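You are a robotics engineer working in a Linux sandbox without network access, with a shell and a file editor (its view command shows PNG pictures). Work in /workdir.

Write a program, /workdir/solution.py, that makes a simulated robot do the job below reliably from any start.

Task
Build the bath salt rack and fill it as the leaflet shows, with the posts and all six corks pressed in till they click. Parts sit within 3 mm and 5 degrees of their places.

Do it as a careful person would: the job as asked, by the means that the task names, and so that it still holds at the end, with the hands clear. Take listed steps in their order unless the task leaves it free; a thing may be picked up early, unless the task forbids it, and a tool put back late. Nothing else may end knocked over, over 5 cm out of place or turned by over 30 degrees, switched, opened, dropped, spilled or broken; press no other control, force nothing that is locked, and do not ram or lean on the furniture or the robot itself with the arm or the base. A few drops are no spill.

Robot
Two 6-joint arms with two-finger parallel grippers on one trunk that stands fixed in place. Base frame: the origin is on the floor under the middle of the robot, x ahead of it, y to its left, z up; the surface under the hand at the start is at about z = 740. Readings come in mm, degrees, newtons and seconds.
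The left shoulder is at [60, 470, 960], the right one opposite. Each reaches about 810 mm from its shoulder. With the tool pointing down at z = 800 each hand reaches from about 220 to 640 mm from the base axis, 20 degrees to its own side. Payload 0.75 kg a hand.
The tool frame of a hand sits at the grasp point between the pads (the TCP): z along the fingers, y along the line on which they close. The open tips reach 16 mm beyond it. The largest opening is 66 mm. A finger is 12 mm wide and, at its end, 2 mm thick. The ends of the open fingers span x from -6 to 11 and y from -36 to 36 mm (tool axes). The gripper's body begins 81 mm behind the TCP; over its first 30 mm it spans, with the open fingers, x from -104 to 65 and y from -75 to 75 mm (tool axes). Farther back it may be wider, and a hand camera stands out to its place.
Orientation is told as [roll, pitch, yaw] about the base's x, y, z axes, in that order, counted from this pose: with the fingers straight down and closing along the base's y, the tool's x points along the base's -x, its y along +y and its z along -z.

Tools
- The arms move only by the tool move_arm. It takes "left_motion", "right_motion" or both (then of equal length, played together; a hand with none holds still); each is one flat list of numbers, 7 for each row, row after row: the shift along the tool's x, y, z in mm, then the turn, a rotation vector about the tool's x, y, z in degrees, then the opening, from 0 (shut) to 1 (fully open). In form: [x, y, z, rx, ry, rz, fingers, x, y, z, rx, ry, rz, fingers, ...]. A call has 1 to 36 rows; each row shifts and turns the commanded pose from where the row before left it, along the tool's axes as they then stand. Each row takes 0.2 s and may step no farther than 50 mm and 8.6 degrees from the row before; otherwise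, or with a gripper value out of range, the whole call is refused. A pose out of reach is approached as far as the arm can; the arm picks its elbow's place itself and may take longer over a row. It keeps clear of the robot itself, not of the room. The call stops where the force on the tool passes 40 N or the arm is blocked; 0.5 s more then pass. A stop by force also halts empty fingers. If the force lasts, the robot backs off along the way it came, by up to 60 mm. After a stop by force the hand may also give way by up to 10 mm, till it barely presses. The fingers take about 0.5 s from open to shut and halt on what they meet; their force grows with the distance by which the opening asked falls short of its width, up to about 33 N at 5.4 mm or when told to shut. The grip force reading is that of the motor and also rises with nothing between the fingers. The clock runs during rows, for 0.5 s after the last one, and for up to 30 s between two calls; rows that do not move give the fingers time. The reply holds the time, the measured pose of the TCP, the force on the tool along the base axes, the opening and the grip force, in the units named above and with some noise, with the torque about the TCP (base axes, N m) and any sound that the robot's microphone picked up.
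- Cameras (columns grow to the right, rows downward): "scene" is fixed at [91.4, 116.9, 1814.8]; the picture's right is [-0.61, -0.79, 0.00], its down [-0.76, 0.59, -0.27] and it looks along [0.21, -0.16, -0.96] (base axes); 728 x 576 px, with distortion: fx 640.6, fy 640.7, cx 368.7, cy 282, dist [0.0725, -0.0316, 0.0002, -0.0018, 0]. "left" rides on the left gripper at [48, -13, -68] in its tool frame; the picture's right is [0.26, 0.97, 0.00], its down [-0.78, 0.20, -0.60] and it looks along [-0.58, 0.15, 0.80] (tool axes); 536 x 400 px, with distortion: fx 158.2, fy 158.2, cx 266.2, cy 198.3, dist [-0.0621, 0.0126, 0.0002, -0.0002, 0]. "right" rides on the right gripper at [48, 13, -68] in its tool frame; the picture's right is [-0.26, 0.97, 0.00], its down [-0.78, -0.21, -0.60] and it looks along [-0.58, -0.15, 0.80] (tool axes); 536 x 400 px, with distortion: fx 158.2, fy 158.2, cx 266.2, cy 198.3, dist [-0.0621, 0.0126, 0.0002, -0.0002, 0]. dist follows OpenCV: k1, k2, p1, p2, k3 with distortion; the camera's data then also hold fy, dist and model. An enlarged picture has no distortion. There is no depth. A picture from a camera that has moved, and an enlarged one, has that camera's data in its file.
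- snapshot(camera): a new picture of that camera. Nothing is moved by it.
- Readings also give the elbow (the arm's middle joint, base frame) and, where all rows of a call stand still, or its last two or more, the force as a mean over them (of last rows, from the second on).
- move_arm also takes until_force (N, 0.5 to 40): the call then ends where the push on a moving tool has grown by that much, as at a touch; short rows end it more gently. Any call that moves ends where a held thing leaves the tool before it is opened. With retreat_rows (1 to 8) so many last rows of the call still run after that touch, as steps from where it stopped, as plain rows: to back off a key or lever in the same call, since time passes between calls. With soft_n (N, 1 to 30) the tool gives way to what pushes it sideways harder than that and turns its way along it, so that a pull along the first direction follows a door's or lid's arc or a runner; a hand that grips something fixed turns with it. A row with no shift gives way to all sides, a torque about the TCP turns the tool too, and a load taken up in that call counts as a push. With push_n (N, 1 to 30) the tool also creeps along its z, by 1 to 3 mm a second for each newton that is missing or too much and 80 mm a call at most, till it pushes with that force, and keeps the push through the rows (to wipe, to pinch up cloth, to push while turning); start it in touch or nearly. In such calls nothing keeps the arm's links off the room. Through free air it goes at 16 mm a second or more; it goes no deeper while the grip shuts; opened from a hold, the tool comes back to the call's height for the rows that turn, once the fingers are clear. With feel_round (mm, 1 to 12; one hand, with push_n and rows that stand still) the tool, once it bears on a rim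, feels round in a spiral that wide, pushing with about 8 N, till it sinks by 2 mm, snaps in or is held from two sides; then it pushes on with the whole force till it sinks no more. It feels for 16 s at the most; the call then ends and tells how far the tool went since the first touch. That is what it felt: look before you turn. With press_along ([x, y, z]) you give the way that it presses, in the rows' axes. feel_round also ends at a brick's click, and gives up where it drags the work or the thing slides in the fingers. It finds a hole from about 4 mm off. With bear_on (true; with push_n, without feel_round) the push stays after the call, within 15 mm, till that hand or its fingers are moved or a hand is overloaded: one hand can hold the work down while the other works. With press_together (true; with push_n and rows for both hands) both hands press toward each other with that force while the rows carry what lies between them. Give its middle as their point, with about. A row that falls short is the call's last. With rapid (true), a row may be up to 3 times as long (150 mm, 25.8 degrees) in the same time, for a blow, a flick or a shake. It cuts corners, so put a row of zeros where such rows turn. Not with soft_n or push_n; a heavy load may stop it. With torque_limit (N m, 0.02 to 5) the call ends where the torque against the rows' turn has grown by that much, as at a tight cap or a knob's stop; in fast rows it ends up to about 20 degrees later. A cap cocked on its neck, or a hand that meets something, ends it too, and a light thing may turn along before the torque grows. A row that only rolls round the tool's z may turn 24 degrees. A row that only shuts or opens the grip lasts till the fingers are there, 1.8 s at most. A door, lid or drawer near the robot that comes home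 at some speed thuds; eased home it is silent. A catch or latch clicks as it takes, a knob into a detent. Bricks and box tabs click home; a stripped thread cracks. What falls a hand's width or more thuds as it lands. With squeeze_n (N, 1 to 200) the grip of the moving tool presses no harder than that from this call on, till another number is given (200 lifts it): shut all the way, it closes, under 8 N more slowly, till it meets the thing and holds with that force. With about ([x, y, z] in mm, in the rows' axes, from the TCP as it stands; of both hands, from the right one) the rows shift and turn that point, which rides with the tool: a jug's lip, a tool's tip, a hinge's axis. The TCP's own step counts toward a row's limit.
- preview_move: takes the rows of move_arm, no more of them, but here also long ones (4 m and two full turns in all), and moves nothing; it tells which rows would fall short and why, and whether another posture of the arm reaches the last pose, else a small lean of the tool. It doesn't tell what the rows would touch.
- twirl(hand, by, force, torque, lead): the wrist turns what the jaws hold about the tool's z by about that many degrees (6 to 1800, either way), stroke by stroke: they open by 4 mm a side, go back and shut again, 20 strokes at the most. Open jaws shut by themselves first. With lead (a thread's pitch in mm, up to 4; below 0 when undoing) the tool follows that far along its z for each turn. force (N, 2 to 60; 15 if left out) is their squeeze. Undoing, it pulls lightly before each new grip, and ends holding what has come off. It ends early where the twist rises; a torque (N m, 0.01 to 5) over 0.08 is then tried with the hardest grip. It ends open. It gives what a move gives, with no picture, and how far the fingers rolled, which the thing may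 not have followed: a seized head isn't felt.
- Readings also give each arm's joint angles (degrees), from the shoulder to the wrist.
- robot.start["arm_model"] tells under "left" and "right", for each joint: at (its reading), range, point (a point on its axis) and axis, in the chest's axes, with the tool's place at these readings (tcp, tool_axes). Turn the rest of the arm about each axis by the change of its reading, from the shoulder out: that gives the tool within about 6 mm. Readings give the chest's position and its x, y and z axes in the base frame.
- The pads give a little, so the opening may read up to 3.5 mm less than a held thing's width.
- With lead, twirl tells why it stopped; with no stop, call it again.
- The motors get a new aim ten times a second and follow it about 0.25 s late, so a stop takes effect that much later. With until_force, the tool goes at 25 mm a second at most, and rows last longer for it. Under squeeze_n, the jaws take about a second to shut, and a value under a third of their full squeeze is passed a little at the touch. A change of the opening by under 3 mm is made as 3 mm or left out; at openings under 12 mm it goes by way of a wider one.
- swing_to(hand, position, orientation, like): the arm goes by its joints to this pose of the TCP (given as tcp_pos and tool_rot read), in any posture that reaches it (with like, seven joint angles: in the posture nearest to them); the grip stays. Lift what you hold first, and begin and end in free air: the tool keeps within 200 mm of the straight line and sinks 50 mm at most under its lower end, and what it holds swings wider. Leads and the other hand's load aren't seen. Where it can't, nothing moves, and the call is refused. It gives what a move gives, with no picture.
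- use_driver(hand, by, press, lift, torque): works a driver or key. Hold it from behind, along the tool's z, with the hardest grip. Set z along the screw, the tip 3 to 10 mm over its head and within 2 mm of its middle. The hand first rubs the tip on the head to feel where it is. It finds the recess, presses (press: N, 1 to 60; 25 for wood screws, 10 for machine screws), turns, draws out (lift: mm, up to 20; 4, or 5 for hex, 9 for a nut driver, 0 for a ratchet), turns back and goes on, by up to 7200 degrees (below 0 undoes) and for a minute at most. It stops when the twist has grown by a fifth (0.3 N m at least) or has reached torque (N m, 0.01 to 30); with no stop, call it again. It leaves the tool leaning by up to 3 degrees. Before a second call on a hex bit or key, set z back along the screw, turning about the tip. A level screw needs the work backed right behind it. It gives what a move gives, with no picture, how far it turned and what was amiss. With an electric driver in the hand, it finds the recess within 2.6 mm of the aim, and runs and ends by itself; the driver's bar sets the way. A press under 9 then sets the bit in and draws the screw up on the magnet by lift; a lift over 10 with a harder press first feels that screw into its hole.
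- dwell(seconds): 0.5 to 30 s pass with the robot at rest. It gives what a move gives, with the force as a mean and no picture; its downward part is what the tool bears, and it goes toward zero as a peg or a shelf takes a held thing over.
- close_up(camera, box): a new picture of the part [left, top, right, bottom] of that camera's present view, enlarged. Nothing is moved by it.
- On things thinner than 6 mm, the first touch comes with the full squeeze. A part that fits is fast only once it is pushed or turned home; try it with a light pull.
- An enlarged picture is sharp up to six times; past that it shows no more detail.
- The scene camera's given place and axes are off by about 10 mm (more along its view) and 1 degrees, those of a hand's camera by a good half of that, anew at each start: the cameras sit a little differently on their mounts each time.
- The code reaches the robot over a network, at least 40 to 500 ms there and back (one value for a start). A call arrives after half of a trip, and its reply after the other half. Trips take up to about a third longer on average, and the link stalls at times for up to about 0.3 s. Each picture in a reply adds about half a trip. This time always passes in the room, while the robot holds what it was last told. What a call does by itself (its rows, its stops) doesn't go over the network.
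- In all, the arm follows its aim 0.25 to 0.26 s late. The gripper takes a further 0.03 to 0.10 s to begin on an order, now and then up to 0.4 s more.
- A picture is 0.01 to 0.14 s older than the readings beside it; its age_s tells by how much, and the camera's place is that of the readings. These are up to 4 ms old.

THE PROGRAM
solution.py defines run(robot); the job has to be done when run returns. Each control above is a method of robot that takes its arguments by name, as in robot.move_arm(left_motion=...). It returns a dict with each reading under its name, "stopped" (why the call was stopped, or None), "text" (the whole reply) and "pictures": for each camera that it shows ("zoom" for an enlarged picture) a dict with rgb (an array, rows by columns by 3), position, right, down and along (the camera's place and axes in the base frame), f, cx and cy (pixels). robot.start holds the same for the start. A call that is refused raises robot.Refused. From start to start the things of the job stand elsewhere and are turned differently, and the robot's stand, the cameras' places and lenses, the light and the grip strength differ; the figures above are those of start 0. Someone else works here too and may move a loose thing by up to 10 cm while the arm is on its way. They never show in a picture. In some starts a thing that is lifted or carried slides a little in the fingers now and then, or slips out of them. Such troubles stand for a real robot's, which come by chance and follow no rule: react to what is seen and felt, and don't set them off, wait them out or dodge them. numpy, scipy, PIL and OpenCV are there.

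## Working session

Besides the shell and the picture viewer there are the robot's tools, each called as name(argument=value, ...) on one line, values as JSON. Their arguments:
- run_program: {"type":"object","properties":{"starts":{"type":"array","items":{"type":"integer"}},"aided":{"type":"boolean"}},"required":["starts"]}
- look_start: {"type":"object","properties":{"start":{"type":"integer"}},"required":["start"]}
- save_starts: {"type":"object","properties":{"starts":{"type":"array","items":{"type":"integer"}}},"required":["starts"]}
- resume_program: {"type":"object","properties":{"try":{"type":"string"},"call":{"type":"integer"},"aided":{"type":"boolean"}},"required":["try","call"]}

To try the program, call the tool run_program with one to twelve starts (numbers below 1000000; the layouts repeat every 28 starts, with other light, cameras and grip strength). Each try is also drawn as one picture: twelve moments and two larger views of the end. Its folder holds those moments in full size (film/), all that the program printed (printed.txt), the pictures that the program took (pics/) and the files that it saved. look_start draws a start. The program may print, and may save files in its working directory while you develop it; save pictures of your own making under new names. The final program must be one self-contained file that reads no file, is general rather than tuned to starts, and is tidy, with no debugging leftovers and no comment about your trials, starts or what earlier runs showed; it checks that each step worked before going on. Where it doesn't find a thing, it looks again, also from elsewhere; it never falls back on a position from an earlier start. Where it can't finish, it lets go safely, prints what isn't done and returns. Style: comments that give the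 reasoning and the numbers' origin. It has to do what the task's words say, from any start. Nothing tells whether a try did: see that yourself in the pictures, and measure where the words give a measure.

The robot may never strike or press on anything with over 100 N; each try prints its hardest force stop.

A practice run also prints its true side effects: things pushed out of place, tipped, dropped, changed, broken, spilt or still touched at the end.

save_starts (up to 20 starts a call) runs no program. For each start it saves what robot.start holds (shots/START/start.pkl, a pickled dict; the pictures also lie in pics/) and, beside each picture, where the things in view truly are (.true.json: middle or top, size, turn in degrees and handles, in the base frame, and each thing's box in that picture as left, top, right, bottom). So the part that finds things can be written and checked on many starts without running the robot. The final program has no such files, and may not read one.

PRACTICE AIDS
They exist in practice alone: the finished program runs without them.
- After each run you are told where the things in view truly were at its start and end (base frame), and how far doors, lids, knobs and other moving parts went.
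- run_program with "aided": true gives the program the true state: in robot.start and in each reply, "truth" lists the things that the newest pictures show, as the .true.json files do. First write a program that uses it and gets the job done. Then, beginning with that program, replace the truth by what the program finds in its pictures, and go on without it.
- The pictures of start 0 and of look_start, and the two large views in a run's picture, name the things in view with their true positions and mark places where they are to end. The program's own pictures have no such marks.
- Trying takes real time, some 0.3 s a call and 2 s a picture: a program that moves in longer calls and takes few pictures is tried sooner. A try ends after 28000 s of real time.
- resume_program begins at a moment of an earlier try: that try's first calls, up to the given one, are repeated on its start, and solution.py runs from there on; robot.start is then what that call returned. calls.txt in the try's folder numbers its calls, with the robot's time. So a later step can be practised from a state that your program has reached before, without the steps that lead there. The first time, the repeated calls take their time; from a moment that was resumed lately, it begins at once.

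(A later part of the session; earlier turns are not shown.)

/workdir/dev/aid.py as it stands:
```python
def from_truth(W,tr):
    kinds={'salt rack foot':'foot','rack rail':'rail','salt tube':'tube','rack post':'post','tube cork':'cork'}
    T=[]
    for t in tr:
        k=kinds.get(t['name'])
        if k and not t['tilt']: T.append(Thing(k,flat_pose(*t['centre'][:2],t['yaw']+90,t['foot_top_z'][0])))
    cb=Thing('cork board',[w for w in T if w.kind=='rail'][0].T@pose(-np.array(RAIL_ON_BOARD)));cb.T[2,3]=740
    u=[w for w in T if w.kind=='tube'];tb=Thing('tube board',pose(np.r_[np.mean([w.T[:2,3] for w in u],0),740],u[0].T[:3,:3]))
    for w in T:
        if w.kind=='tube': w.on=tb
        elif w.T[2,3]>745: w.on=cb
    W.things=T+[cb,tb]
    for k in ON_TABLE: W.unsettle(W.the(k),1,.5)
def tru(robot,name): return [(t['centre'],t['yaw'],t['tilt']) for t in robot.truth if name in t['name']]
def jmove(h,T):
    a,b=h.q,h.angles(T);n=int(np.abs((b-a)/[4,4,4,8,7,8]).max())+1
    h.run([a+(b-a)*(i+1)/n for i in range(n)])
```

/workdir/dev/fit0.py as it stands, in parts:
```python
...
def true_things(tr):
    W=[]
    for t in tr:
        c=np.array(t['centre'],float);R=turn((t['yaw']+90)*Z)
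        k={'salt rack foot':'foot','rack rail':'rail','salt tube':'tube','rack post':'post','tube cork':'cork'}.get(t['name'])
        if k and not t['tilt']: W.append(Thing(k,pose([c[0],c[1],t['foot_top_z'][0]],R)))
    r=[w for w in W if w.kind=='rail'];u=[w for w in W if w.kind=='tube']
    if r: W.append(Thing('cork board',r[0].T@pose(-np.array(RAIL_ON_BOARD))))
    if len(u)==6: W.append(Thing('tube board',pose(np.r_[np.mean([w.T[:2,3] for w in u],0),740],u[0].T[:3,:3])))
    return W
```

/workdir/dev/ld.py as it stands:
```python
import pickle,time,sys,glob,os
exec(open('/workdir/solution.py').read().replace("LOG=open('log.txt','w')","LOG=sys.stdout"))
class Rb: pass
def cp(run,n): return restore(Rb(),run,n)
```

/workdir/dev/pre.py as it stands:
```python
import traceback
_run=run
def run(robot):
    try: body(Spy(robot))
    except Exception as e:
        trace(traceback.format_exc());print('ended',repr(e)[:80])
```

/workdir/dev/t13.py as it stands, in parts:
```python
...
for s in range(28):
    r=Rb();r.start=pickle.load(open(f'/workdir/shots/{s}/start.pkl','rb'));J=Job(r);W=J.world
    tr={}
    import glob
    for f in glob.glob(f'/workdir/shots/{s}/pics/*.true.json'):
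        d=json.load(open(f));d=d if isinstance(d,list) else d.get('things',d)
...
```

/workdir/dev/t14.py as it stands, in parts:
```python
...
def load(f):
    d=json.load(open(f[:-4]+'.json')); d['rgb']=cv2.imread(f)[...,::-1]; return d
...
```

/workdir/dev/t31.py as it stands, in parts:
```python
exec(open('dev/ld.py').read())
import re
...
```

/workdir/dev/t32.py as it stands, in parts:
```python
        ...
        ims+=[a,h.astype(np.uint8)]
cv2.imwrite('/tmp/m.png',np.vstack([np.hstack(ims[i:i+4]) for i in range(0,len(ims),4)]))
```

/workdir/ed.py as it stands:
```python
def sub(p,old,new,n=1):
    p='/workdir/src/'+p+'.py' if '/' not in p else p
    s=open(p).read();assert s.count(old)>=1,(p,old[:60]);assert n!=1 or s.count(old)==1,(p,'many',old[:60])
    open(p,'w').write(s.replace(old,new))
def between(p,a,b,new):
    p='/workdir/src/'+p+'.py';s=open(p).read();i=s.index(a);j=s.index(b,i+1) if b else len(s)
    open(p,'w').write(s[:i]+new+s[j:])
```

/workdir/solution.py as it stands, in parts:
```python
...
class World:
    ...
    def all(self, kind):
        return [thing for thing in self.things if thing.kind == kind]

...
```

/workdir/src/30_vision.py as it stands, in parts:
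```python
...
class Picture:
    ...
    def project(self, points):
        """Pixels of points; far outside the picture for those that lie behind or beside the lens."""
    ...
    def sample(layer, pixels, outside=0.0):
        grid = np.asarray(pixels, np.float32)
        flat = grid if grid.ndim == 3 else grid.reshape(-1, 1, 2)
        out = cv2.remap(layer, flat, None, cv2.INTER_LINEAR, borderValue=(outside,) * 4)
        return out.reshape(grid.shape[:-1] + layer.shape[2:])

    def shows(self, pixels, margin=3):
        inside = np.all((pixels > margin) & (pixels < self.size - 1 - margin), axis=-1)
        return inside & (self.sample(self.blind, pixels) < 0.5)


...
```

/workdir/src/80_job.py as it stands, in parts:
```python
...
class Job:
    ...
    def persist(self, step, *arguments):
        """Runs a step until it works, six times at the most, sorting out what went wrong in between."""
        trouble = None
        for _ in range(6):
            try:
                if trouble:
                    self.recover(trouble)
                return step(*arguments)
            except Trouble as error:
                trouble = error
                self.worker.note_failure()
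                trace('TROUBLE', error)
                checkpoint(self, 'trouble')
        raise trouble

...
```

```bash
cd /workdir && python3 - <<'EOF'
from ed import *
sub('80_job','six times at the most','eight times at the most')
sub('80_job','''        for _ in range(6):
            try:
                if trouble:''','''        for _ in range(8):
            try:
                if trouble:''')
EOF
./L 038_start6 134 162 150 | grep -vE "settle|rival|locate|travel"; echo; for f in runs/03[678]*/log.txt; do grep -A1 "refine rail" $f | grep " at " | head -1 | sed 's/.*grip//' | tr '\n' ' '; done; echo;  ./L 038_start14 124 150 150 | grep -vE "settle|rival|locate|travel"
```

```text
[136]   refine rail 0.94 318 [-0.  0. -0.  0. -0. -0.] [0.  0.1 0.1 0.1 0.3 0. ]
[136]   off by [-0.2 -0.6  0.4]
[137]   width 41.3
[138]       ROBOT: stopped in row 5 (right hand): the held thing left the tool; the commanded pose is now the measured one
[138] TROUBLE the right arm stopped: stopped in row 5 (right hand): the held thing left the tool; the commanded pose is now the measured one
[138] CHECKPOINT trouble
[139] DROPPED rail
[143] spot cork board 0.88 [ 372. -416.] 0.0
[145] plan rail right 0.45 20.0 19.97 -89.91 [ 17.3  29.9 109.  -22.3  50.3 125.5]
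[147]   refine rail 0.93 392 [ 0.1  0.9  0.5 -0.1  0.3 -0.3] [0.1 0.1 0.2 0.1 0.3 0.1]
[151]   refine rail 0.92 314 [ 0.   0.   0.   0.  -0.3 -0. ] [0.  0.1 0.1 0.1 0.3 0. ]
[151]   off by [-0.2 -0.9 -1.4]
[152]   width 41.3
[157]   refine rail 0.89 561 [ 0.5 -0.   0.8  0.3 -0.  -0.1] [0.  0.  0.1 0.1 0.3 0. ]
[157]   at [65.9 -0.8 40.6] [ 0.1  0.6 57.3] grip [ 0.  -0.4  7.3]
[161]   enter rail 0 0 0 peck -0.96 0.7 -4.3
[162]   sunk [-0.4  0.6  0.5] [-1.  -0.5 -1.6]

 [-0.1 -0.4  7.4]  [0.1 0.2 8.2]  [-0.1  0.5 10.1]  [-0.1  1.1  8.3]  [-0.1 -0.7  7.1]  [-0.   0.3  7.6]  [-0.1  1.4  8.6]  [-0.1  0.4  9.5]  [-0.1 -0.2  7.6]  [0.1 0.4 8.8]  [-0.2 -0.3  9.3]  [-0.1 -0.3  9.9]  [-0.1  0.8  7.9]  [-0.   0.3 13.5]  [-0.1  1.6  8.8]  [-0.2  0.8  8.3]  [-0.  -0.5  7.1]  [-0.   0.9  9.9]  [-0.  -0.2  8.3]  [0.  1.5 8.9]  [-0.   0.7  9.1]  [-0.2  1.5 10.6]  [ 0.1 -0.8  8.4]  [-0.  -0.1  9.5]  [-0.   1.4  9.1]  [-0.   1.6  9.2]  [ 0.   1.7 10.5]  [-0.1  0.   8.4]  [ 0.  -0.4  7.3]  [ 0.1  1.  13.7] 
[125] INJECTED DROP post 15.1 [([409.0, -441.0, 803.0], -87.0, 11)]
[125] TROUBLE injected: left the tool
[125] CHECKPOINT trouble
[129]   refine post 0.69 189 [  2.2   1.1 -21.    2.1  -4.6   0.1] [0.6 0.3 0.4 0.3 0.4 0.5]
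[129]   at [11.  -0.1 13. ] [-6.1 -0.4 57. ] grip [ 0.2 -0.3 68. ]
[132]   refine post 0.78 101 [ 0.6 -0.1 -0.4  0.3  0.3 -0. ] [0.5 0.3 0.4 0.2 0.4 0.5]
[132]   at [ 2.2 -0.3 17.4] [-0.1 -0.3 57.3] grip [-0.  -0.9 68.4]
[136]   enter post 14 0 0 peck 1.97 -0.52 1.41
[137]   enter post 14 0 0 rock -0.2 0.18 0.47
[139]   enter post 14 0 1 peck 1.36 2.43 0.39
[140]   enter post 14 0 1 rock -2.55 0.1 -1.69
[142]   enter post 14 0 2 peck 1.81 -1.59 0.36
[143]   enter post 14 0 2 rock 0.27 -1.5 -0.3
[145]   refine post 0.81 90 [ 0.6 -0.2  1.4 -0.6 -3.   0.1] [0.5 0.3 0.4 0.2 0.4 0.5]
[145]   at [ 1.1  1.3 20.4] [-2.4  1.2 57.2] grip [-0.4 -1.5 67. ]
[149]   enter post 14 1 0 peck -0.34 0.63 -3.45
[150]   enter post 14 1 0 right -2.33 3.47 -7.26
```

```bash
cd /workdir && cat > dev/final.py <<'EOF'
"""src/*.py without the debugging calls -> solution.py"""
import ast,glob,subprocess,sys
src=''.join(open(f).read() for f in sorted(glob.glob('/workdir/src/[1-8]*.py')))
DEBUG={'trace','show','checkpoint','record','note'}
def is_debug(n):
    if isinstance(n,ast.Expr) and isinstance(n.value,ast.Call) and getattr(n.value.func,'id',None) in DEBUG: return True
    if isinstance(n,ast.FunctionDef) and n.name=='note': return True
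    return isinstance(n,(ast.For,ast.If)) and not n.orelse and all(is_debug(b) for b in n.body)
lines=src.split('\n');drop=set()
for n in ast.walk(ast.parse(src)):
    if isinstance(n,ast.stmt) and is_debug(n):
        drop|=set(range(n.lineno-1,n.end_lineno))
        if isinstance(n,ast.FunctionDef): drop.add(n.end_lineno)
out='\n'.join(l for i,l in enumerate(lines) if i not in drop).rstrip()+'\n'
tree=ast.parse(out)
names={n.id for n in ast.walk(tree) if isinstance(n,ast.Name)}
assert not names&DEBUG,names&DEBUG
# unused locals, functions, constants, attributes
loads={n.id for n in ast.walk(tree) if isinstance(n,ast.Name) and isinstance(n.ctx,ast.Load)}
attrs={n.attr for n in ast.walk(tree) if isinstance(n,ast.Attribute) and isinstance(n.ctx,ast.Load)}
for f in ast.walk(tree):
    if isinstance(f,ast.FunctionDef):
        ld={n.id for n in ast.walk(f) if isinstance(n,ast.Name) and isinstance(n.ctx,ast.Load)}
        st={n.id for n in ast.walk(f) if isinstance(n,ast.Name) and isinstance(n.ctx,ast.Store)}|{a.arg for a in f.args.args}
        for v in st-ld-{'_','self'}: print('unused local',f.name,v)
        if f.name not in loads|attrs and not f.name.startswith('__') and f.name!='run': print('unused function',f.name)
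    if isinstance(f,ast.Attribute) and isinstance(f.ctx,ast.Store) and f.attr not in attrs: print('unused attribute',f.attr)
for n in tree.body:
    for m in ast.walk(n) if isinstance(n,ast.Assign) else []:
        if isinstance(m,ast.Name) and isinstance(m.ctx,ast.Store) and m.id not in loads: print('unused constant',m.id)
open('/workdir/solution.py','w').write(out)
L=out.split('\n');print(len(L),'lines; longer than 125:',sum(len(l)>125 for l in L),'max',max(map(len,L)))
EOF
python3 dev/final.py; sed -n 1,100p solution.py; sed -n '/^    def box/,/^class Seat/p' solution.py
```

```text
unused local lay_aside world
unused local build world
unused attribute force
2299 lines; longer than 125: 25 max 148
import numpy as np
import cv2
from scipy.optimize import linear_sum_assignment
from scipy.spatial import ConvexHull

# ----------------------------------------------------------------------------------------------
# Geometry.  Poses are 4 x 4 matrices; lengths are in mm, angles in degrees unless said otherwise.
# ----------------------------------------------------------------------------------------------
X, Y, Z = np.eye(3)
inverse = np.linalg.inv
FINGERS_DOWN = np.diag([-1.0, 1.0, -1.0])       # the tool's axes at roll = pitch = yaw = 0


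def norm(v):
    return float(np.linalg.norm(v))


def unit(v):
    return np.asarray(v, float) / np.maximum(np.linalg.norm(v, axis=-1, keepdims=True), 1e-9)


def wrap(angle, period=360.0):
    return (angle + period / 2) % period - period / 2


def turn(vector):
    """Rotation matrix of a rotation vector in degrees."""
    return cv2.Rodrigues(np.radians(np.asarray(vector, float)))[0]


def turn_of(R):
    """Rotation vector, in degrees, of a rotation matrix."""
    return np.degrees(cv2.Rodrigues(np.ascontiguousarray(R[:3, :3]))[0].ravel())


def turn_between(a, b):
    """The least rotation that takes direction a to direction b."""
    axis = np.cross(a, b)
    return turn(unit(axis) * np.degrees(np.arctan2(norm(axis), np.dot(a, b))))


def angle_between(a, b):
    return float(np.degrees(np.arctan2(norm(np.cross(a, b)), np.dot(a, b))))


def heading(v):
    return float(np.degrees(np.arctan2(v[1], v[0])))


def toward(azimuth):
    return np.array([np.cos(np.radians(azimuth)), np.sin(np.radians(azimuth)), 0.0])


def pose(p=(0, 0, 0), R=None):
    T = np.eye(4)
    T[:3, 3] = p
    if R is not None:
        T[:3, :3] = R
    return T


def apply(T, points):
    return np.asarray(points, float) @ T[:3, :3].T + T[:3, 3]


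def shifted(T, by):
    return pose(by) @ T


def turned_about(R, point):
    return pose(point - R @ point, R)


def nudged(T, step):
    """T shifted by step[:3] and turned about its own origin by step[3:], both in the outer frame."""
    return pose(T[:3, 3] + step[:3], turn(step[3:]) @ T[:3, :3])


def difference(A, B):
    """The step that nudges B onto A."""
    return np.r_[A[:3, 3] - B[:3, 3], turn_of(A[:3, :3] @ B[:3, :3].T)]


def tool_pose(p, azimuth, tilt):
    """The tool at p with its jaws level, its fingers leaning by tilt from straight down toward azimuth."""
    return pose(p, turn(azimuth * Z) @ turn(-tilt * Y) @ FINGERS_DOWN)


def lattice(ranges, step):
    """Points on the faces of a box."""
    grid = np.stack(np.meshgrid(*[np.linspace(a, b, int(np.ceil((b - a) / step)) + 1) for a, b in ranges]), -1)
    grid = grid.reshape(-1, 3)
    return grid[np.any((grid == grid.min(axis=0)) | (grid == grid.max(axis=0)), axis=1)]


# ----------------------------------------------------------------------------------------------
# The things.  Sizes are those of the kit, measured in enlarged pictures.  Flat things have their
# origin under their middle and their y along their length; round ones have it at their lower end.
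# ----------------------------------------------------------------------------------------------
TABLE_Z = 740.0
    def box(self, x, y, z, size, edges=True):
        half = np.array(size) / 2
        middle = np.array([x, y, z + half[2]])
        self.boxes.append((middle, half))
        self.height = max(self.height, z + size[2])
        for i in range(3 * edges):
            along, a, b = np.roll(np.eye(3), -i, axis=0)
            for first in (a, -a):
                for second in (b, -b):
                    corner = middle + half * (first + second)
                    self.line(corner - half * along, corner + half * along, first, second)
        return self

    def drum(self, low, high, radius, low_radius=None, caps=(-1, 1)):
        low_radius = low_radius or radius
        self.drums.append((low, high, low_radius, radius))
        self.height = max(self.height, high)
        for cap in caps:
            self.circle(0, 0, high if cap > 0 else low, radius if cap > 0 else low_radius, cap)
        return self

    def edges(self, eye):
        """The edge points that face the eye: place, tangent, the way out, and whether an outline."""
        place, tangent, first, second = self.fixed.transpose(1, 0, 2)
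        facing = [np.sum((eye - place) * n, axis=1) > 0 for n in (first, second)]
        keep = facing[0] | facing[1]
        parts = [(place[keep], tangent[keep], (first + second)[keep], (facing[0] ^ facing[1])[keep])]
        away = norm(eye[:2])
        for low, high, low_radius, radius in self.drums:
            if away > 1.05 * max(radius, low_radius):
                n = int(np.clip((high - low) / 2, 4, 24))
                s = (np.arange(n)[:, None] + 0.5) / n
                for side in (1, -1):
                    out = toward(heading(eye) + side * np.degrees(np.arccos(radius / away)))
                    a, b = low * Z + low_radius * out, high * Z + radius * out
                    parts.append((a + s * (b - a), 0 * s + unit(b - a), 0 * s + out, np.ones(n, bool)))
        return [np.concatenate(column) for column in zip(*parts)]

    def hit(self, eye, rays, grow=0.0):
        """For each ray eye + t * ray, the t at which it first meets a solid, or infinity."""
        first = np.full(len(rays), np.inf)
        rays = np.where(np.abs(rays) < 1e-9, 1e-9, rays)
        spans = []
        for middle, half in self.boxes:
            a, b = (middle - half - grow - eye) / rays, (middle + half + grow - eye) / rays
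            spans.append((np.minimum(a, b).max(axis=1), np.maximum(a, b).min(axis=1)))
        for low, high, low_radius, radius in self.drums:
            flat = np.sum(rays[:, :2] ** 2, axis=1)
            near = -(rays[:, :2] @ eye[:2]) / flat
            room = near ** 2 - (eye[:2] @ eye[:2] - ((radius + low_radius) / 2 + grow) ** 2) / flat
            half = np.where(room > 0, np.sqrt(np.abs(room)), -1.0)
            a, b = (low - grow - eye[2]) / rays[:, 2], (high + grow - eye[2]) / rays[:, 2]
            spans.append((np.maximum(near - half, np.minimum(a, b)), np.minimum(near + half, np.maximum(a, b))))
        for enter, leave in spans:
            first = np.where((enter < leave) & (enter > 0), np.minimum(first, enter), first)
        return first

    def distance(self, points):
        """How far each point lies outside the solids (negative inside)."""
        gaps = [np.abs(points - middle) - half for middle, half in self.boxes]
        for low, high, _, radius in self.drums:
            gaps.append(np.c_[np.hypot(points[:, 0], points[:, 1]) - radius,
                              np.abs(points[:, 2] - (low + high) / 2) - (high - low) / 2])
        return np.min([np.linalg.norm(np.maximum(g, 0), axis=1) + np.minimum(g.max(axis=1), 0)
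                       for g in gaps], axis=0)


def holed_bar(size):
    shape = Shape().box(0, 0, 0, size)
    for y in TUBE_Y + POST_Y:
        shape.circle(0, y, size[2], TUBE_HOLE_R if y in TUBE_Y else PEG_HOLE_R, 1, -1)
    return shape


def cork_board():
    shape = Shape().box(0, 0, 0, (200, 266, PLATE))
    for x, _ in POST_HOLES:
        shape.box(x, 5, PLATE, (36, 234, CORK_STRIP_TOP - PLATE))
    for x, y in CORK_HOLES:
        shape.circle(x, y, CORK_STRIP_TOP, CORK_HOLE_R, 1, -1)
    for y in (72, -72):
        shape.box(RAIL_ON_BOARD[0], y, PLATE, (54, 10, RAIL_REST - PLATE), edges=False)
    return shape


def tube_board():
    shape = Shape().box(0, 0, 0, (200, 262, PLATE))
    for x in (-45, 45):
        shape.box(x, 0, PLATE, (44, 220, TUBE_STRIP_TOP - PLATE))
    return shape


SHAPES = {
    'foot': holed_bar(FOOT_SIZE),
    'rail': holed_bar(RAIL_SIZE),
    'cork board': cork_board(),
    'tube board': tube_board(),
    'post': Shape().drum(0, POST_LOW, PEG_R, caps=(-1,)).drum(POST_LOW, POST_HIGH, POST_R)
                   .drum(POST_HIGH, POST_LENGTH - 4, PEG_R, caps=()).drum(POST_LENGTH - 4, POST_LENGTH, 2.0, PEG_R, caps=(1,)),
    'tube': Shape().drum(0, TUBE_LENGTH, TUBE_R, caps=(1,)).circle(0, 0, TUBE_LENGTH, TUBE_R - 2, 1, -1)
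                   .circle(0, 0, 1.5, TUBE_R, -1),                        # its lower edge is rounded
    'cork': Shape().drum(0, PLUG_LENGTH, PLUG_R, 8.5, caps=(-1,)).drum(PLUG_LENGTH, CORK_LENGTH, CORK_R, caps=(-1,))
                   .circle(0, 0, CORK_LENGTH - 0.4, CORK_R - 0.5, 1),     # its top edge is rounded
}


def flat_pose(x, y, yaw, z=TABLE_Z):
    return pose((x, y, z), turn(yaw * Z))


class Thing:
    def __init__(self, kind, T, on=None, name=None, shape=None):
        self.kind, self.name, self.T = kind, name or kind, T
        self.on = on                            # the big thing that it sits on, if any
        self.shape = shape or SHAPES[kind]
        self.sure = True                        # whether it is known well enough how it lies

    def at(self, x, y, z):
        return apply(self.T, (x, y, z))

    @property
    def axis(self):
        return self.T[:3, 2]

    @property
    def middle(self):
        return self.at(0, 0, self.shape.height / 2)



class Seat:
```

```bash
cd /workdir && sed -n 1,58p src/30_vision.py; sed -n 1,106p src/35_search.py; sed -n 40,62p src/45_gripper.py
```

```text
# ----------------------------------------------------------------------------------------------
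# Seeing.  A thing is found by laying its edges on those of a picture.
# ----------------------------------------------------------------------------------------------
class Picture:
    def __init__(self, data):
        self.rgb = np.asarray(data['rgb'], np.float32)
        self.size = np.array(self.rgb.shape[1::-1])
        self.focal = np.array([data['f'], data.get('fy', data['f'])])
        self.centre = np.array([data['cx'], data['cy']])
        self.dist = np.asarray(data.get('dist', np.zeros(5)), float)
        self.whole = self.dist.any()                            # an enlarged picture has no distortion
        axes = np.linalg.svd(np.c_[data['right'], data['down'], data['along']])
        self.T = pose(data['position'], axes[0] @ axes[2])      # corrected by whoever knows better
        self.blind = np.zeros(self.rgb.shape[:2], np.float32)   # 1 where the fingers are
        self.smooth = cv2.GaussianBlur(self.rgb, (0, 0), 0.9)
        # The tint, red over green and green over blue, is much the same in light and in shadow.
        # The 12 keeps the grain of dark places out of it.
        self.tint = -np.diff(np.log(self.smooth + 12), axis=2)
        layers = np.dstack([self.smooth, self.tint[..., 0]])
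        self.slopes = [cv2.Sobel(layers, -1, dx, 1 - dx, ksize=3) / 8 for dx in (1, 0)]
        self.light = cv2.GaussianBlur(self.rgb.mean(axis=2), (0, 0), 3.0) + 12

    @property
    def eye(self):
        return self.T[:3, 3]

    def project(self, points):
        """Pixels of points; far outside the picture for those that lie behind or beside the lens."""
        p = (np.asarray(points, float) - self.eye) @ self.T[:3, :3]
        x, y = np.moveaxis(p[..., :2] / np.maximum(p[..., 2:], 1e-3), -1, 0)
        k1, k2, p1, p2, k3 = self.dist
        r2 = np.minimum(x * x + y * y, 1.5 * np.sum((self.size / 2 / self.focal) ** 2))
        radial = 1 + r2 * (k1 + r2 * (k2 + r2 * k3))
        bent = np.stack([x * radial + 2 * p1 * x * y + p2 * (r2 + 2 * x * x),
                         y * radial + 2 * p2 * x * y + p1 * (r2 + 2 * y * y)], axis=-1)
        return np.where(p[..., 2:] > 5, np.clip(bent * self.focal + self.centre, -9e3, 9e3), -9e3)

    def rays(self, pixels):
        K = np.array([[self.focal[0], 0, self.centre[0]], [0, self.focal[1], self.centre[1]], [0, 0, 1]])
        flat = cv2.undistortPoints(np.asarray(pixels, float).reshape(-1, 1, 2), K, self.dist)[:, 0]
        return np.c_[flat, np.ones(len(flat))] @ self.T[:3, :3].T

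    @staticmethod
    def sample(layer, pixels, outside=0.0):
        grid = np.asarray(pixels, np.float32)
        flat = grid if grid.ndim == 3 else grid.reshape(-1, 1, 2)
        out = cv2.remap(layer, flat, None, cv2.INTER_LINEAR, borderValue=(outside,) * 4)
        return out.reshape(grid.shape[:-1] + layer.shape[2:])

    def shows(self, pixels, margin=3):
        inside = np.all((pixels > margin) & (pixels < self.size - 1 - margin), axis=-1)
        return inside & (self.sample(self.blind, pixels) < 0.5)


def first_hit(things, eye, rays, grow=0.0):
    first = np.full(len(rays), np.inf)
    for thing in things:
        first = np.minimum(first, thing.shape.hit(apply(inverse(thing.T), eye), rays @ thing.T[:3, :3], grow))
# ----------------------------------------------------------------------------------------------
# Searching by colour, for things whose place isn't known well enough to go by their edges.
# ----------------------------------------------------------------------------------------------
CELL = 4.0
GRID = np.stack(np.meshgrid(np.arange(100, 820, CELL), np.arange(-760, 760, CELL), [0.0], indexing='ij'), -1)[:, :, 0]


def ramp(value, low, high):
    return np.clip((value - low) / (high - low), 0, 1)


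def from_above(picture, z):
    """The picture laid flat on the grid at that height: how much each cell looks like wood, and like the table.

    The table's red over green exceeds its green over blue by about 1; wood has 0.3 to 0.7 of both.
    """
    points = GRID + z * Z
    pixels = picture.project(points)
    seen = picture.shows(pixels) & (unit(picture.eye - points)[..., 2] > 0.5)
    red, yellow = np.moveaxis(picture.sample(picture.tint, pixels), -1, 0)
    table = ramp(red - yellow, 0.25, 0.55)
    return seen * ramp(yellow, -0.1, 0.3) * (1 - table), seen * table


def spot_slab(picture, kind, yaws, taken, side=0):
    """The flat pose at which a wooden slab of that kind fits best: wood within, table around, nothing taken."""
    half = SHAPES[kind].boxes[0][1]
    wood, table = from_above(picture, TABLE_Z + 2 * half[2])
    for thing in taken:
        middle, size = thing.shape.boxes[0]
        wood[np.all(np.abs(apply(inverse(thing.T), GRID) - middle)[..., :2] < size[:2] + 4, axis=-1)] = 0
    steps = np.arange(-46, 47) * CELL
    offsets, best = np.stack(np.meshgrid(steps, steps, [0.0], indexing='ij'), -1)[:, :, 0], (-1.0, None)
    for yaw in yaws:
        outside = np.max(np.abs(offsets @ turn(yaw * Z))[..., :2] - half[:2], axis=-1)
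        inner, ring = outside < -2, (outside > 2) & (outside < 20)
        score = cv2.filter2D(wood - table, -1, inner / inner.sum() - ring / ring.sum(), borderType=cv2.BORDER_CONSTANT) / 2
        score[side * GRID[..., 1] < 0] = -1
        if score.max() > best[0]:
            best = score.max(), flat_pose(*GRID.reshape(-1, 3)[score.argmax(), :2], yaw)
    return best


def front_edge(picture):
    """A pose on the table's front edge, facing inward, from where the red begins; None if little of it is seen."""
    table = from_above(picture, TABLE_Z)[1]
    seen = picture.shows(picture.project(GRID + TABLE_Z * Z))
    red = cv2.erode((table > 0.5).astype(np.uint8), np.ones((2, 3)), anchor=(1, 0)) > 0
    first, columns = red.argmax(axis=0), np.arange(red.shape[1])
    before = np.maximum(first - 3, 0)
    good = red.any(axis=0) & seen[before, columns] & (first > 3)
    x, y = GRID[first, columns][good, :2].T - np.array([[CELL / 2], [0]])
    good = np.abs(y - picture.eye[1]) < 300
    if good.sum() < 40:
        return None
    x, y = x[good], y[good]
    slope = min(np.arange(-0.2, 0.2, 0.005), key=lambda b: np.mean(np.minimum(np.abs(x - b * y - np.median(x - b * y)), 6)))
    start = np.median(x - slope * y)
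    return flat_pose(start, 0, -heading((1, slope))) if np.sum(np.abs(x - slope * y - start) < 5) > 35 else None


def floor_map(things, corner, size):
    """The height of whatever is highest, for each square millimetre of a patch of the table."""
    cells = np.stack(np.meshgrid(np.arange(size), np.arange(size), [0.0], indexing='ij'), -1).reshape(-1, 3)
    eye = np.r_[corner[:2] + size / 2, 1e5]
    depth = first_hit(things, eye, cells + (*corner[:2], TABLE_Z) - eye)
    return (eye[2] + np.minimum(depth, 1) * (TABLE_Z - eye[2])).reshape(size, size)


def strip_points(board):
    """Points on the tops of a board's two strips."""
    return np.concatenate([apply(board.T, middle + half * lattice([(-0.8, 0.8), (-0.9, 0.9), (1, 1)], 0.05))
                           for middle, half in board.shape.boxes[1:3]])


def wood_colour(picture, colour, things):
    """The median colour of the boards' pale wood in a picture, or None if they are out of view."""
    points = np.concatenate([strip_points(thing) for thing in things if thing.kind.endswith('board')])
    pixels = picture.project(points)
    seen = picture.shows(pixels) & (first_hit(things, picture.eye, points - picture.eye) > 0.99)
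    return np.median(picture.sample(colour, pixels)[seen], axis=0) if seen.sum() > 60 else None


def salt_hue(picture, tube, things):
    """The hue of a tube's salt, which shows its true colour only through the mouth; None if that is hidden."""
    points = apply(tube.T, [(x, y, SALT_LEVEL) for x in range(-8, 9) for y in range(-8, 9) if np.hypot(x, y) <= 8])
    mouth = points + (picture.eye - points) * (TUBE_LENGTH - SALT_LEVEL) / (picture.eye - points)[:, 2:]
    pixels, wood = picture.project(points), wood_colour(picture, picture.tint, things)
    seen = picture.shows(pixels) & (np.linalg.norm(mouth - tube.at(0, 0, TUBE_LENGTH), axis=1) < 8.5)
    if seen.sum() < 20 or wood is None:
        return None
    # Under white light the wood's tint is 0.2 and 0.35; what differs from that is the camera's cast.
    red, yellow = np.median(picture.sample(picture.tint, pixels)[seen], axis=0) - wood + (0.2, 0.35)
    return heading((red + yellow / 2, 0.866 * yellow))


def mouth_is_open(picture, tube):
    """Whether the far part of a tube's white rim shows.  A cork, which has little blue, would hide it."""
    blue, near = [], heading(picture.eye - tube.middle)
    for azimuths in (range(-50, 51, 10), range(130, 231, 10)):
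        points = [[tube.at(0, 0, TUBE_LENGTH) + radius * toward(near + a) for radius in np.arange(8, 14.1, 0.5)] for a in azimuths]
        blue.append(np.median(picture.sample(picture.smooth[..., 2], picture.project(points)).max(axis=1)))
    trace('  rim', *blue)
    return blue[1] > max(0.85 * blue[0], 110)


        for part in FINGER_PARTS:
            planes = ConvexHull(finger_points(part, width, side)).equations
            closing = rays @ planes[:, :3].T
            t = (margin - planes[:, 3] - planes[:, :3] @ eye) / np.where(closing == 0, 1e-9, closing)
            enter, leave = np.where(closing < 0, t, 0).max(axis=1), np.where(closing >= 0, t, np.inf).min(axis=1)
            mask |= np.maximum(enter, 0) < leave
    return cv2.resize(mask.reshape(len(rows), -1).astype(np.float32), tuple(picture.size))


def finger_cloud():
    """Points on the outside of a finger, closer together toward its tip."""
    points = []
    for z in (TIP_Z, 13, 9, 5, 0, -6, -13, -21, -30, -40):
        s = (TIP_Z - z) / (TIP_Z + 40)
        low, high = np.array([TIP_X[0], 0]) + s * np.array([-21, 5]), np.array([TIP_X[1], 2.1]) + s * np.array([11.5, 24.4])
        points += [(x, y, z) for x in np.linspace(low[0], high[0], 3) for y in (low[1], high[1])]
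    return np.r_[points, lattice(((-27, 26), (6, 27), (-81, -50)), 18)]


FINGER_CLOUD = finger_cloud()
```

```bash
cd /workdir && awk 'length>120{print FILENAME":"FNR": "$0}' src/*.py | grep -v "trace(" | sed 's/^src.//' | cut -c1-175
```

```text
20_shapes.py:156:                    .drum(POST_HIGH, POST_LENGTH - 4, PEG_R, caps=()).drum(POST_LENGTH - 4, POST_LENGTH, 2.0, PEG_R, caps=(1,)),
35_search.py:37:         score = cv2.filter2D(wood - table, -1, inner / inner.sum() - ring / ring.sum(), borderType=cv2.BORDER_CONSTANT) / 2
35_search.py:57:     slope = min(np.arange(-0.2, 0.2, 0.005), key=lambda b: np.mean(np.minimum(np.abs(x - b * y - np.median(x - b * y)), 6)))
35_search.py:101:         points = [[tube.at(0, 0, TUBE_LENGTH) + radius * toward(near + a) for radius in np.arange(8, 14.1, 0.5)] for a in azimuths]
35_search.py:126:         glare = ramp(red - yellow, 0.1, 0.16) * ramp(red, -0.13, -0.07) * (1 - ramp(red, 0.04, 0.1)) * ramp(light, -0.6, -0.4)
35_search.py:147:                                    first_hit([t for t in things if t.kind in ('cork', 'post', 'tube')], picture.eye, rays, 1.5))]
35_search.py:155:         mask = cv2.morphologyEx(((self.head > 0.2) & (picture.blind < 0.1)).astype(np.uint8), cv2.MORPH_OPEN, np.ones((3, 3)))
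35_search.py:175:         seen = picture.shows(pixels) & (picture.sample(self.depth, pixels) > np.linalg.norm(points - picture.eye, axis=-1) - 3)
35_search.py:176:         likeness = np.where(skin[:, 2] > PLUG_LENGTH - 0.01, picture.sample(self.head, pixels), picture.sample(self.plug, pixels))
35_search.py:212:         good, seen = np.sum([clue.score(cork.shape, cork.T[:3, :3], cork.T[None, :3, 3]) for clue in clues], axis=0)[:, 0]
40_kin.py:53:     return np.min([np.linalg.norm(np.maximum(g, 0), axis=1) + np.minimum(g.max(axis=1), 0) for g in (beam, base)], axis=0)
45_gripper.py:54:         low, high = np.array([TIP_X[0], 0]) + s * np.array([-21, 5]), np.array([TIP_X[1], 2.1]) + s * np.array([11.5, 24.4])
50_hand.py:45:         self.update(pose(reply[self.side + '_tcp_pos'], turn(yaw * Z) @ turn(pitch * Y) @ turn(roll * X) @ FINGERS_DOWN))
50_hand.py:126:                                            orientation=reply[self.side + '_tool_rot'], like=reply[self.side + '_joint angles']))
50_hand.py:259:         tips = np.concatenate([finger_points([(0, 0, 24), (16, 14, -20), (-18, 0, -25)], self.width, s) for s in (1, -1)])
60_world.py:205:         self.elbow_room = np.where(free, CELL * cv2.distanceTransform(free.astype(np.uint8), cv2.DIST_L2, 5) - 8, -np.inf)
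60_world.py:237:                 need = min([25.0] + [gap - 1 + 0.25 * norm(at[:2, 3] - end[:2, 3]) for gap, end in zip(ends, (start, T))])
65_survey.py:32:         self.wood = np.array([0.2, 0.35, 5.2])  # the boards' tint and log brightness, till the right camera has seen them
65_survey.py:116:             tints.append(np.median(picture.sample(picture.tint, pixels)[seen].sum(axis=1)) if seen.sum() > 12 else np.nan)
65_survey.py:177:                          if size > 2.5 and all(norm(near - old) > 9 for old in tried + mistaken) and near[2] < TABLE_Z + 70
65_survey.py:223:                 bare = (from_above(picture, TABLE_Z)[1] > 0.9) | (np.linalg.norm((GRID - cork.middle)[..., :2], axis=-1) < 28)
70_handling.py:36:             grips += [(cost + 0.7 * i, width, tool_pose(height * Z, spin, lean) @ pose(-PAD)) for i, height in enumerate(heights)]
70_handling.py:69:                     gap = min(gap, self.world.clearance(hand, shifted(poses[i], up * Z), width, [thing]) - 0.1 * min(up - 3, 40))
70_handling.py:81:             more, start = self.easiest(hand, [thing.T @ R @ grip for R in turns], width + 2 * ROOM[thing.kind], LIFT[thing.kind] + 15, thing)
70_handling.py:110:             R = thing.T[:3, :3] @ grip[:3, :3].T if thing.kind == 'rail' else turn_between(T[:3, :3] @ grip[:3, 2], thing.axis) @ T[:3, :3]
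70_handling.py:134:             hand.origin = Seat(thing.on, inverse(thing.on.T) @ thing.T, {'post': [POST_LOW], 'tube': [26]}.get(thing.kind, []))
70_handling.py:150:         pictures = world.look(hand, seat.base, np.r_[around(thing, 12), apply(seat.T, lattice([(-20, 20)] * 3, 40))], wide)
70_handling.py:157:         turns = [(0, swing) for swing in (0, 6, -6, 12, -12, 20, -20)] + [(roll, 0) for roll in (6, -6, 12, -12) if thing.kind == 'cork']
70_handling.py:242:                 hand.stroke([at(up, aside + drift, lean, twist) for up in (2, 0, -1.5, -2, -2)], tip, np.outer((0, 0, 2, 3, 3), -Z))
70_handling.py:253:                     hand.stroke([at(-down, here * (1 - share / 2), lean * (1 - share)) for share in np.r_[1:7, 6] / 6], tip, [-3 * Z] * 7)
70_handling.py:336:         spread = {'rail': [0.4, 0.4, 2.5, 2.5, 1.0, 0.2], 'cork': [0.8, 0.8, 2.5, 3.0, 3.0, 0.01]}.get(thing.kind, [0.6, 0.6, 2.5, 1.0, 1.0, 0.01])
70_handling.py:337:         leans = [(0, 0)] + {'cork': [(10, 0), (-10, 0), (0, 10), (0, -10)], 'rail': [(3, 0), (-3, 0)]}.get(thing.kind, [])
70_handling.py:338:         starts = [np.array([0, 0, up, *lean, 0]) for up in (4, 8, 11, 18)[:3 + (thing.kind == 'rail')] for lean in leans]
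70_handling.py:351:         spots = {'cork': [(0, 0, CORK_LENGTH)], 'post': [(0, 0, POST_HIGH)], 'rail': [(0, y, RAIL_SIZE[2]) for y in (108, -108)]}
70_handling.py:354:         poses = [tool_pose(spot, azimuth, tilt) @ pose(-tip) for tilt in range(5, 65, 5) for azimuth in range(-90, 91, 15)]
70_handling.py:383:                         cost = max(hand.awkwardness(shifted(T @ grip, up * Z)) for T in (foot.T, goal) for up in (0, 40))
70_handling.py:388:             if min(world.clearance(hand, foot.T @ grip, 28, [foot]), world.clearance(hand, goal @ grip, 28, world.family(foot))) > 5:
80_job.py:96:             seats.append(Seat(board, pose(spot - 17.5 * R[:, 2] * (1, 1, 0) - apply(pose(R=R), cork.shape.fixed[:, 0])[:, 2].min() * Z, R), cost=6))
80_job.py:155:             crowding = [cork for cork, gap in zip(corks, gaps) if gap.min() < 8 or gap[-1] < (18 if cork.axis[2] > 0.95 else 90)]
80_job.py:181:             self.seats[tube.name] = Seat(foot, pose((0, y, TUBE_SEAT)), [RAIL_SEAT + RAIL_SIZE[2] - TUBE_SEAT, FOOT_SIZE[2] - TUBE_SEAT])
80_job.py:189:         parts = [thing for thing in world.things if thing.name in (name, name.split()[-1]) and thing.on is not seat.base]
80_job.py:287:             self.worker.set_down(hand, Seat(board, pose({'tube': (0, 40, PLATE), 'rail': RAIL_ON_BOARD}.get(hand.held.kind, (27, -110, PLATE)))))
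80_job.py:297:         print('Not done: ' + (', '.join(missing) or 'the whole rack') if missing or not self.seats else 'The rack is built and filled.')
```

```bash
cd /workdir && cat > dev/leaf.py <<'EOF'
exec(open('dev/ld.py').read())
import json
ims=[]
for s in range(28):
    d=pickle.load(open(f'shots/{s}/start.pkl','rb'));tr=json.load(open(glob.glob(f'shots/{s}/pics/*scene*.true.json')[0]))
    tr=tr if isinstance(tr,list) else tr.get('things',tr)
    for f in glob.glob(f'shots/{s}/pics/*.true.json'):
        t=json.load(open(f));tr+=t if isinstance(t,list) else t.get('things',t)
    po=min([t['centre'] for t in tr if t['name']=='rack post'],key=lambda c:c[0])
    mid=np.array([po[0]+282,po[1]+385,873.]);best=None
    u,v=np.meshgrid(np.linspace(230,-230,230),np.linspace(170,-170,170))
    P=mid+u[...,None]*Y+v[...,None]*np.array([.5,0,.866])
    for k,pd in d['pictures'].items():
        p=Picture(pd);px=p.project(P);ok=p.shows(px).mean()
        sc=ok**3*np.abs(np.cross(np.r_[px[85,125]-px[85,105],0],np.r_[px[95,115]-px[75,115],0])[2])*(3 if k=='scene' else 1)
        if best is None or sc>best[0]: best=sc,p.sample(p.rgb,px)
    im=np.ascontiguousarray(best[1][...,::-1].astype(np.uint8));cv2.putText(im,str(s),(2,14),0,.5,(0,255,255),1);ims.append(im)
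cv2.imwrite('/tmp/m.png',np.vstack([np.hstack(ims[i:i+7]) for i in range(0,28,7)]))
EOF
python3 dev/leaf.py 2>&1 | tail -3
```

```text
(no output)
```

View /tmp/m.png

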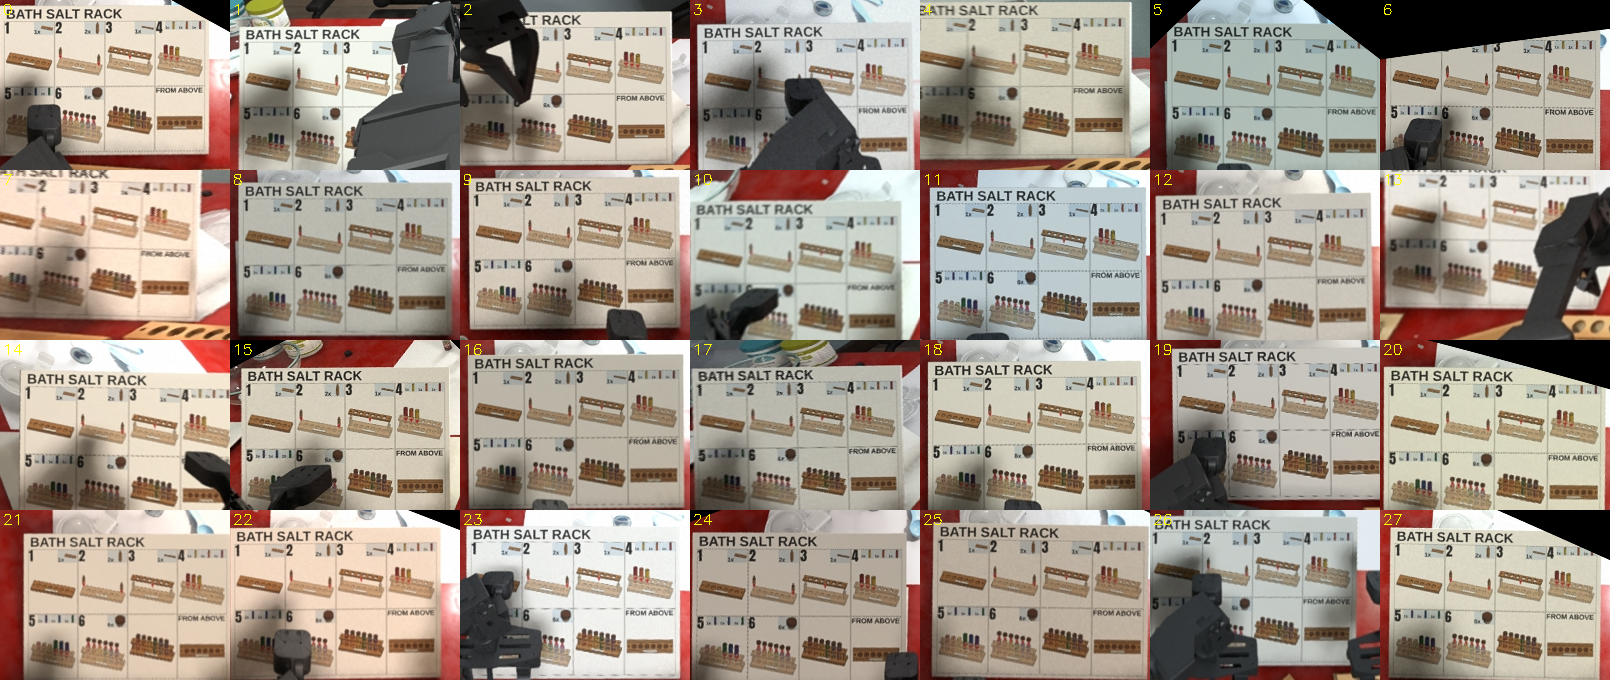

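```bash
cd /workdir && ls && wc -l src/*.py && cat dev/final.py && cat mk.sh && cat ed.py 2>/dev/null
```

```text
L
__pycache__
dev
ed.py
exp
log.txt
mk.sh
pics
runs
shots
solution.py
src
start0
    95 src/10_geom.py
   202 src/20_shapes.py
   207 src/30_vision.py
   234 src/35_search.py
    55 src/40_kin.py
    61 src/45_gripper.py
   272 src/50_hand.py
   251 src/60_world.py
   241 src/65_survey.py
   419 src/70_handling.py
   306 src/80_job.py
  2343 total
"""src/*.py without the debugging calls -> solution.py"""
import ast,glob,subprocess,sys
src=''.join(open(f).read() for f in sorted(glob.glob('/workdir/src/[1-8]*.py')))
DEBUG={'trace','show','checkpoint','record','note'}
def is_debug(n):
    if isinstance(n,ast.Expr) and isinstance(n.value,ast.Call) and getattr(n.value.func,'id',None) in DEBUG: return True
    if isinstance(n,ast.FunctionDef) and n.name=='note': return True
    return isinstance(n,(ast.For,ast.If)) and not n.orelse and all(is_debug(b) for b in n.body)
lines=src.split('\n');drop=set()
for n in ast.walk(ast.parse(src)):
    if isinstance(n,ast.stmt) and is_debug(n):
        drop|=set(range(n.lineno-1,n.end_lineno))
        if isinstance(n,ast.FunctionDef): drop.add(n.end_lineno)
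out='\n'.join(l for i,l in enumerate(lines) if i not in drop).rstrip()+'\n'
tree=ast.parse(out)
names={n.id for n in ast.walk(tree) if isinstance(n,ast.Name)}
assert not names&DEBUG,names&DEBUG
# unused locals, functions, constants, attributes
loads={n.id for n in ast.walk(tree) if isinstance(n,ast.Name) and isinstance(n.ctx,ast.Load)}
attrs={n.attr for n in ast.walk(tree) if isinstance(n,ast.Attribute) and isinstance(n.ctx,ast.Load)}
for f in ast.walk(tree):
    if isinstance(f,ast.FunctionDef):
        ld={n.id for n in ast.walk(f) if isinstance(n,ast.Name) and isinstance(n.ctx,ast.Load)}
        st={n.id for n in ast.walk(f) if isinstance(n,ast.Name) and isinstance(n.ctx,ast.Store)}|{a.arg for a in f.args.args}
        for v in st-ld-{'_','self'}: print('unused local',f.name,v)
        if f.name not in loads|attrs and not f.name.startswith('__') and f.name!='run': print('unused function',f.name)
    if isinstance(f,ast.Attribute) and isinstance(f.ctx,ast.Store) and f.attr not in attrs: print('unused attribute',f.attr)
for n in tree.body:
    for m in ast.walk(n) if isinstance(n,ast.Assign) else []:
        if isinstance(m,ast.Name) and isinstance(m.ctx,ast.Store) and m.id not in loads: print('unused constant',m.id)
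open('/workdir/solution.py','w').write(out)
L=out.split('\n');print(len(L),'lines; longer than 125:',sum(len(l)>125 for l in L),'max',max(map(len,L)))
#!/bin/bash
# mk.sh EXPERIMENT : library + debugging + experiment -> solution.py
cat src/[1-8]*.py dev/debug.py dev/aid.py dev/pre.py exp/$1.py > solution.py; python3 -m py_compile solution.py
def sub(p,old,new,n=1):
    p='/workdir/src/'+p+'.py' if '/' not in p else p
    s=open(p).read();assert s.count(old)>=1,(p,old[:60]);assert n!=1 or s.count(old)==1,(p,'many',old[:60])
    open(p,'w').write(s.replace(old,new))
def between(p,a,b,new):
    p='/workdir/src/'+p+'.py';s=open(p).read();i=s.index(a);j=s.index(b,i+1) if b else len(s)
    open(p,'w').write(s[:i]+new+s[j:])
```

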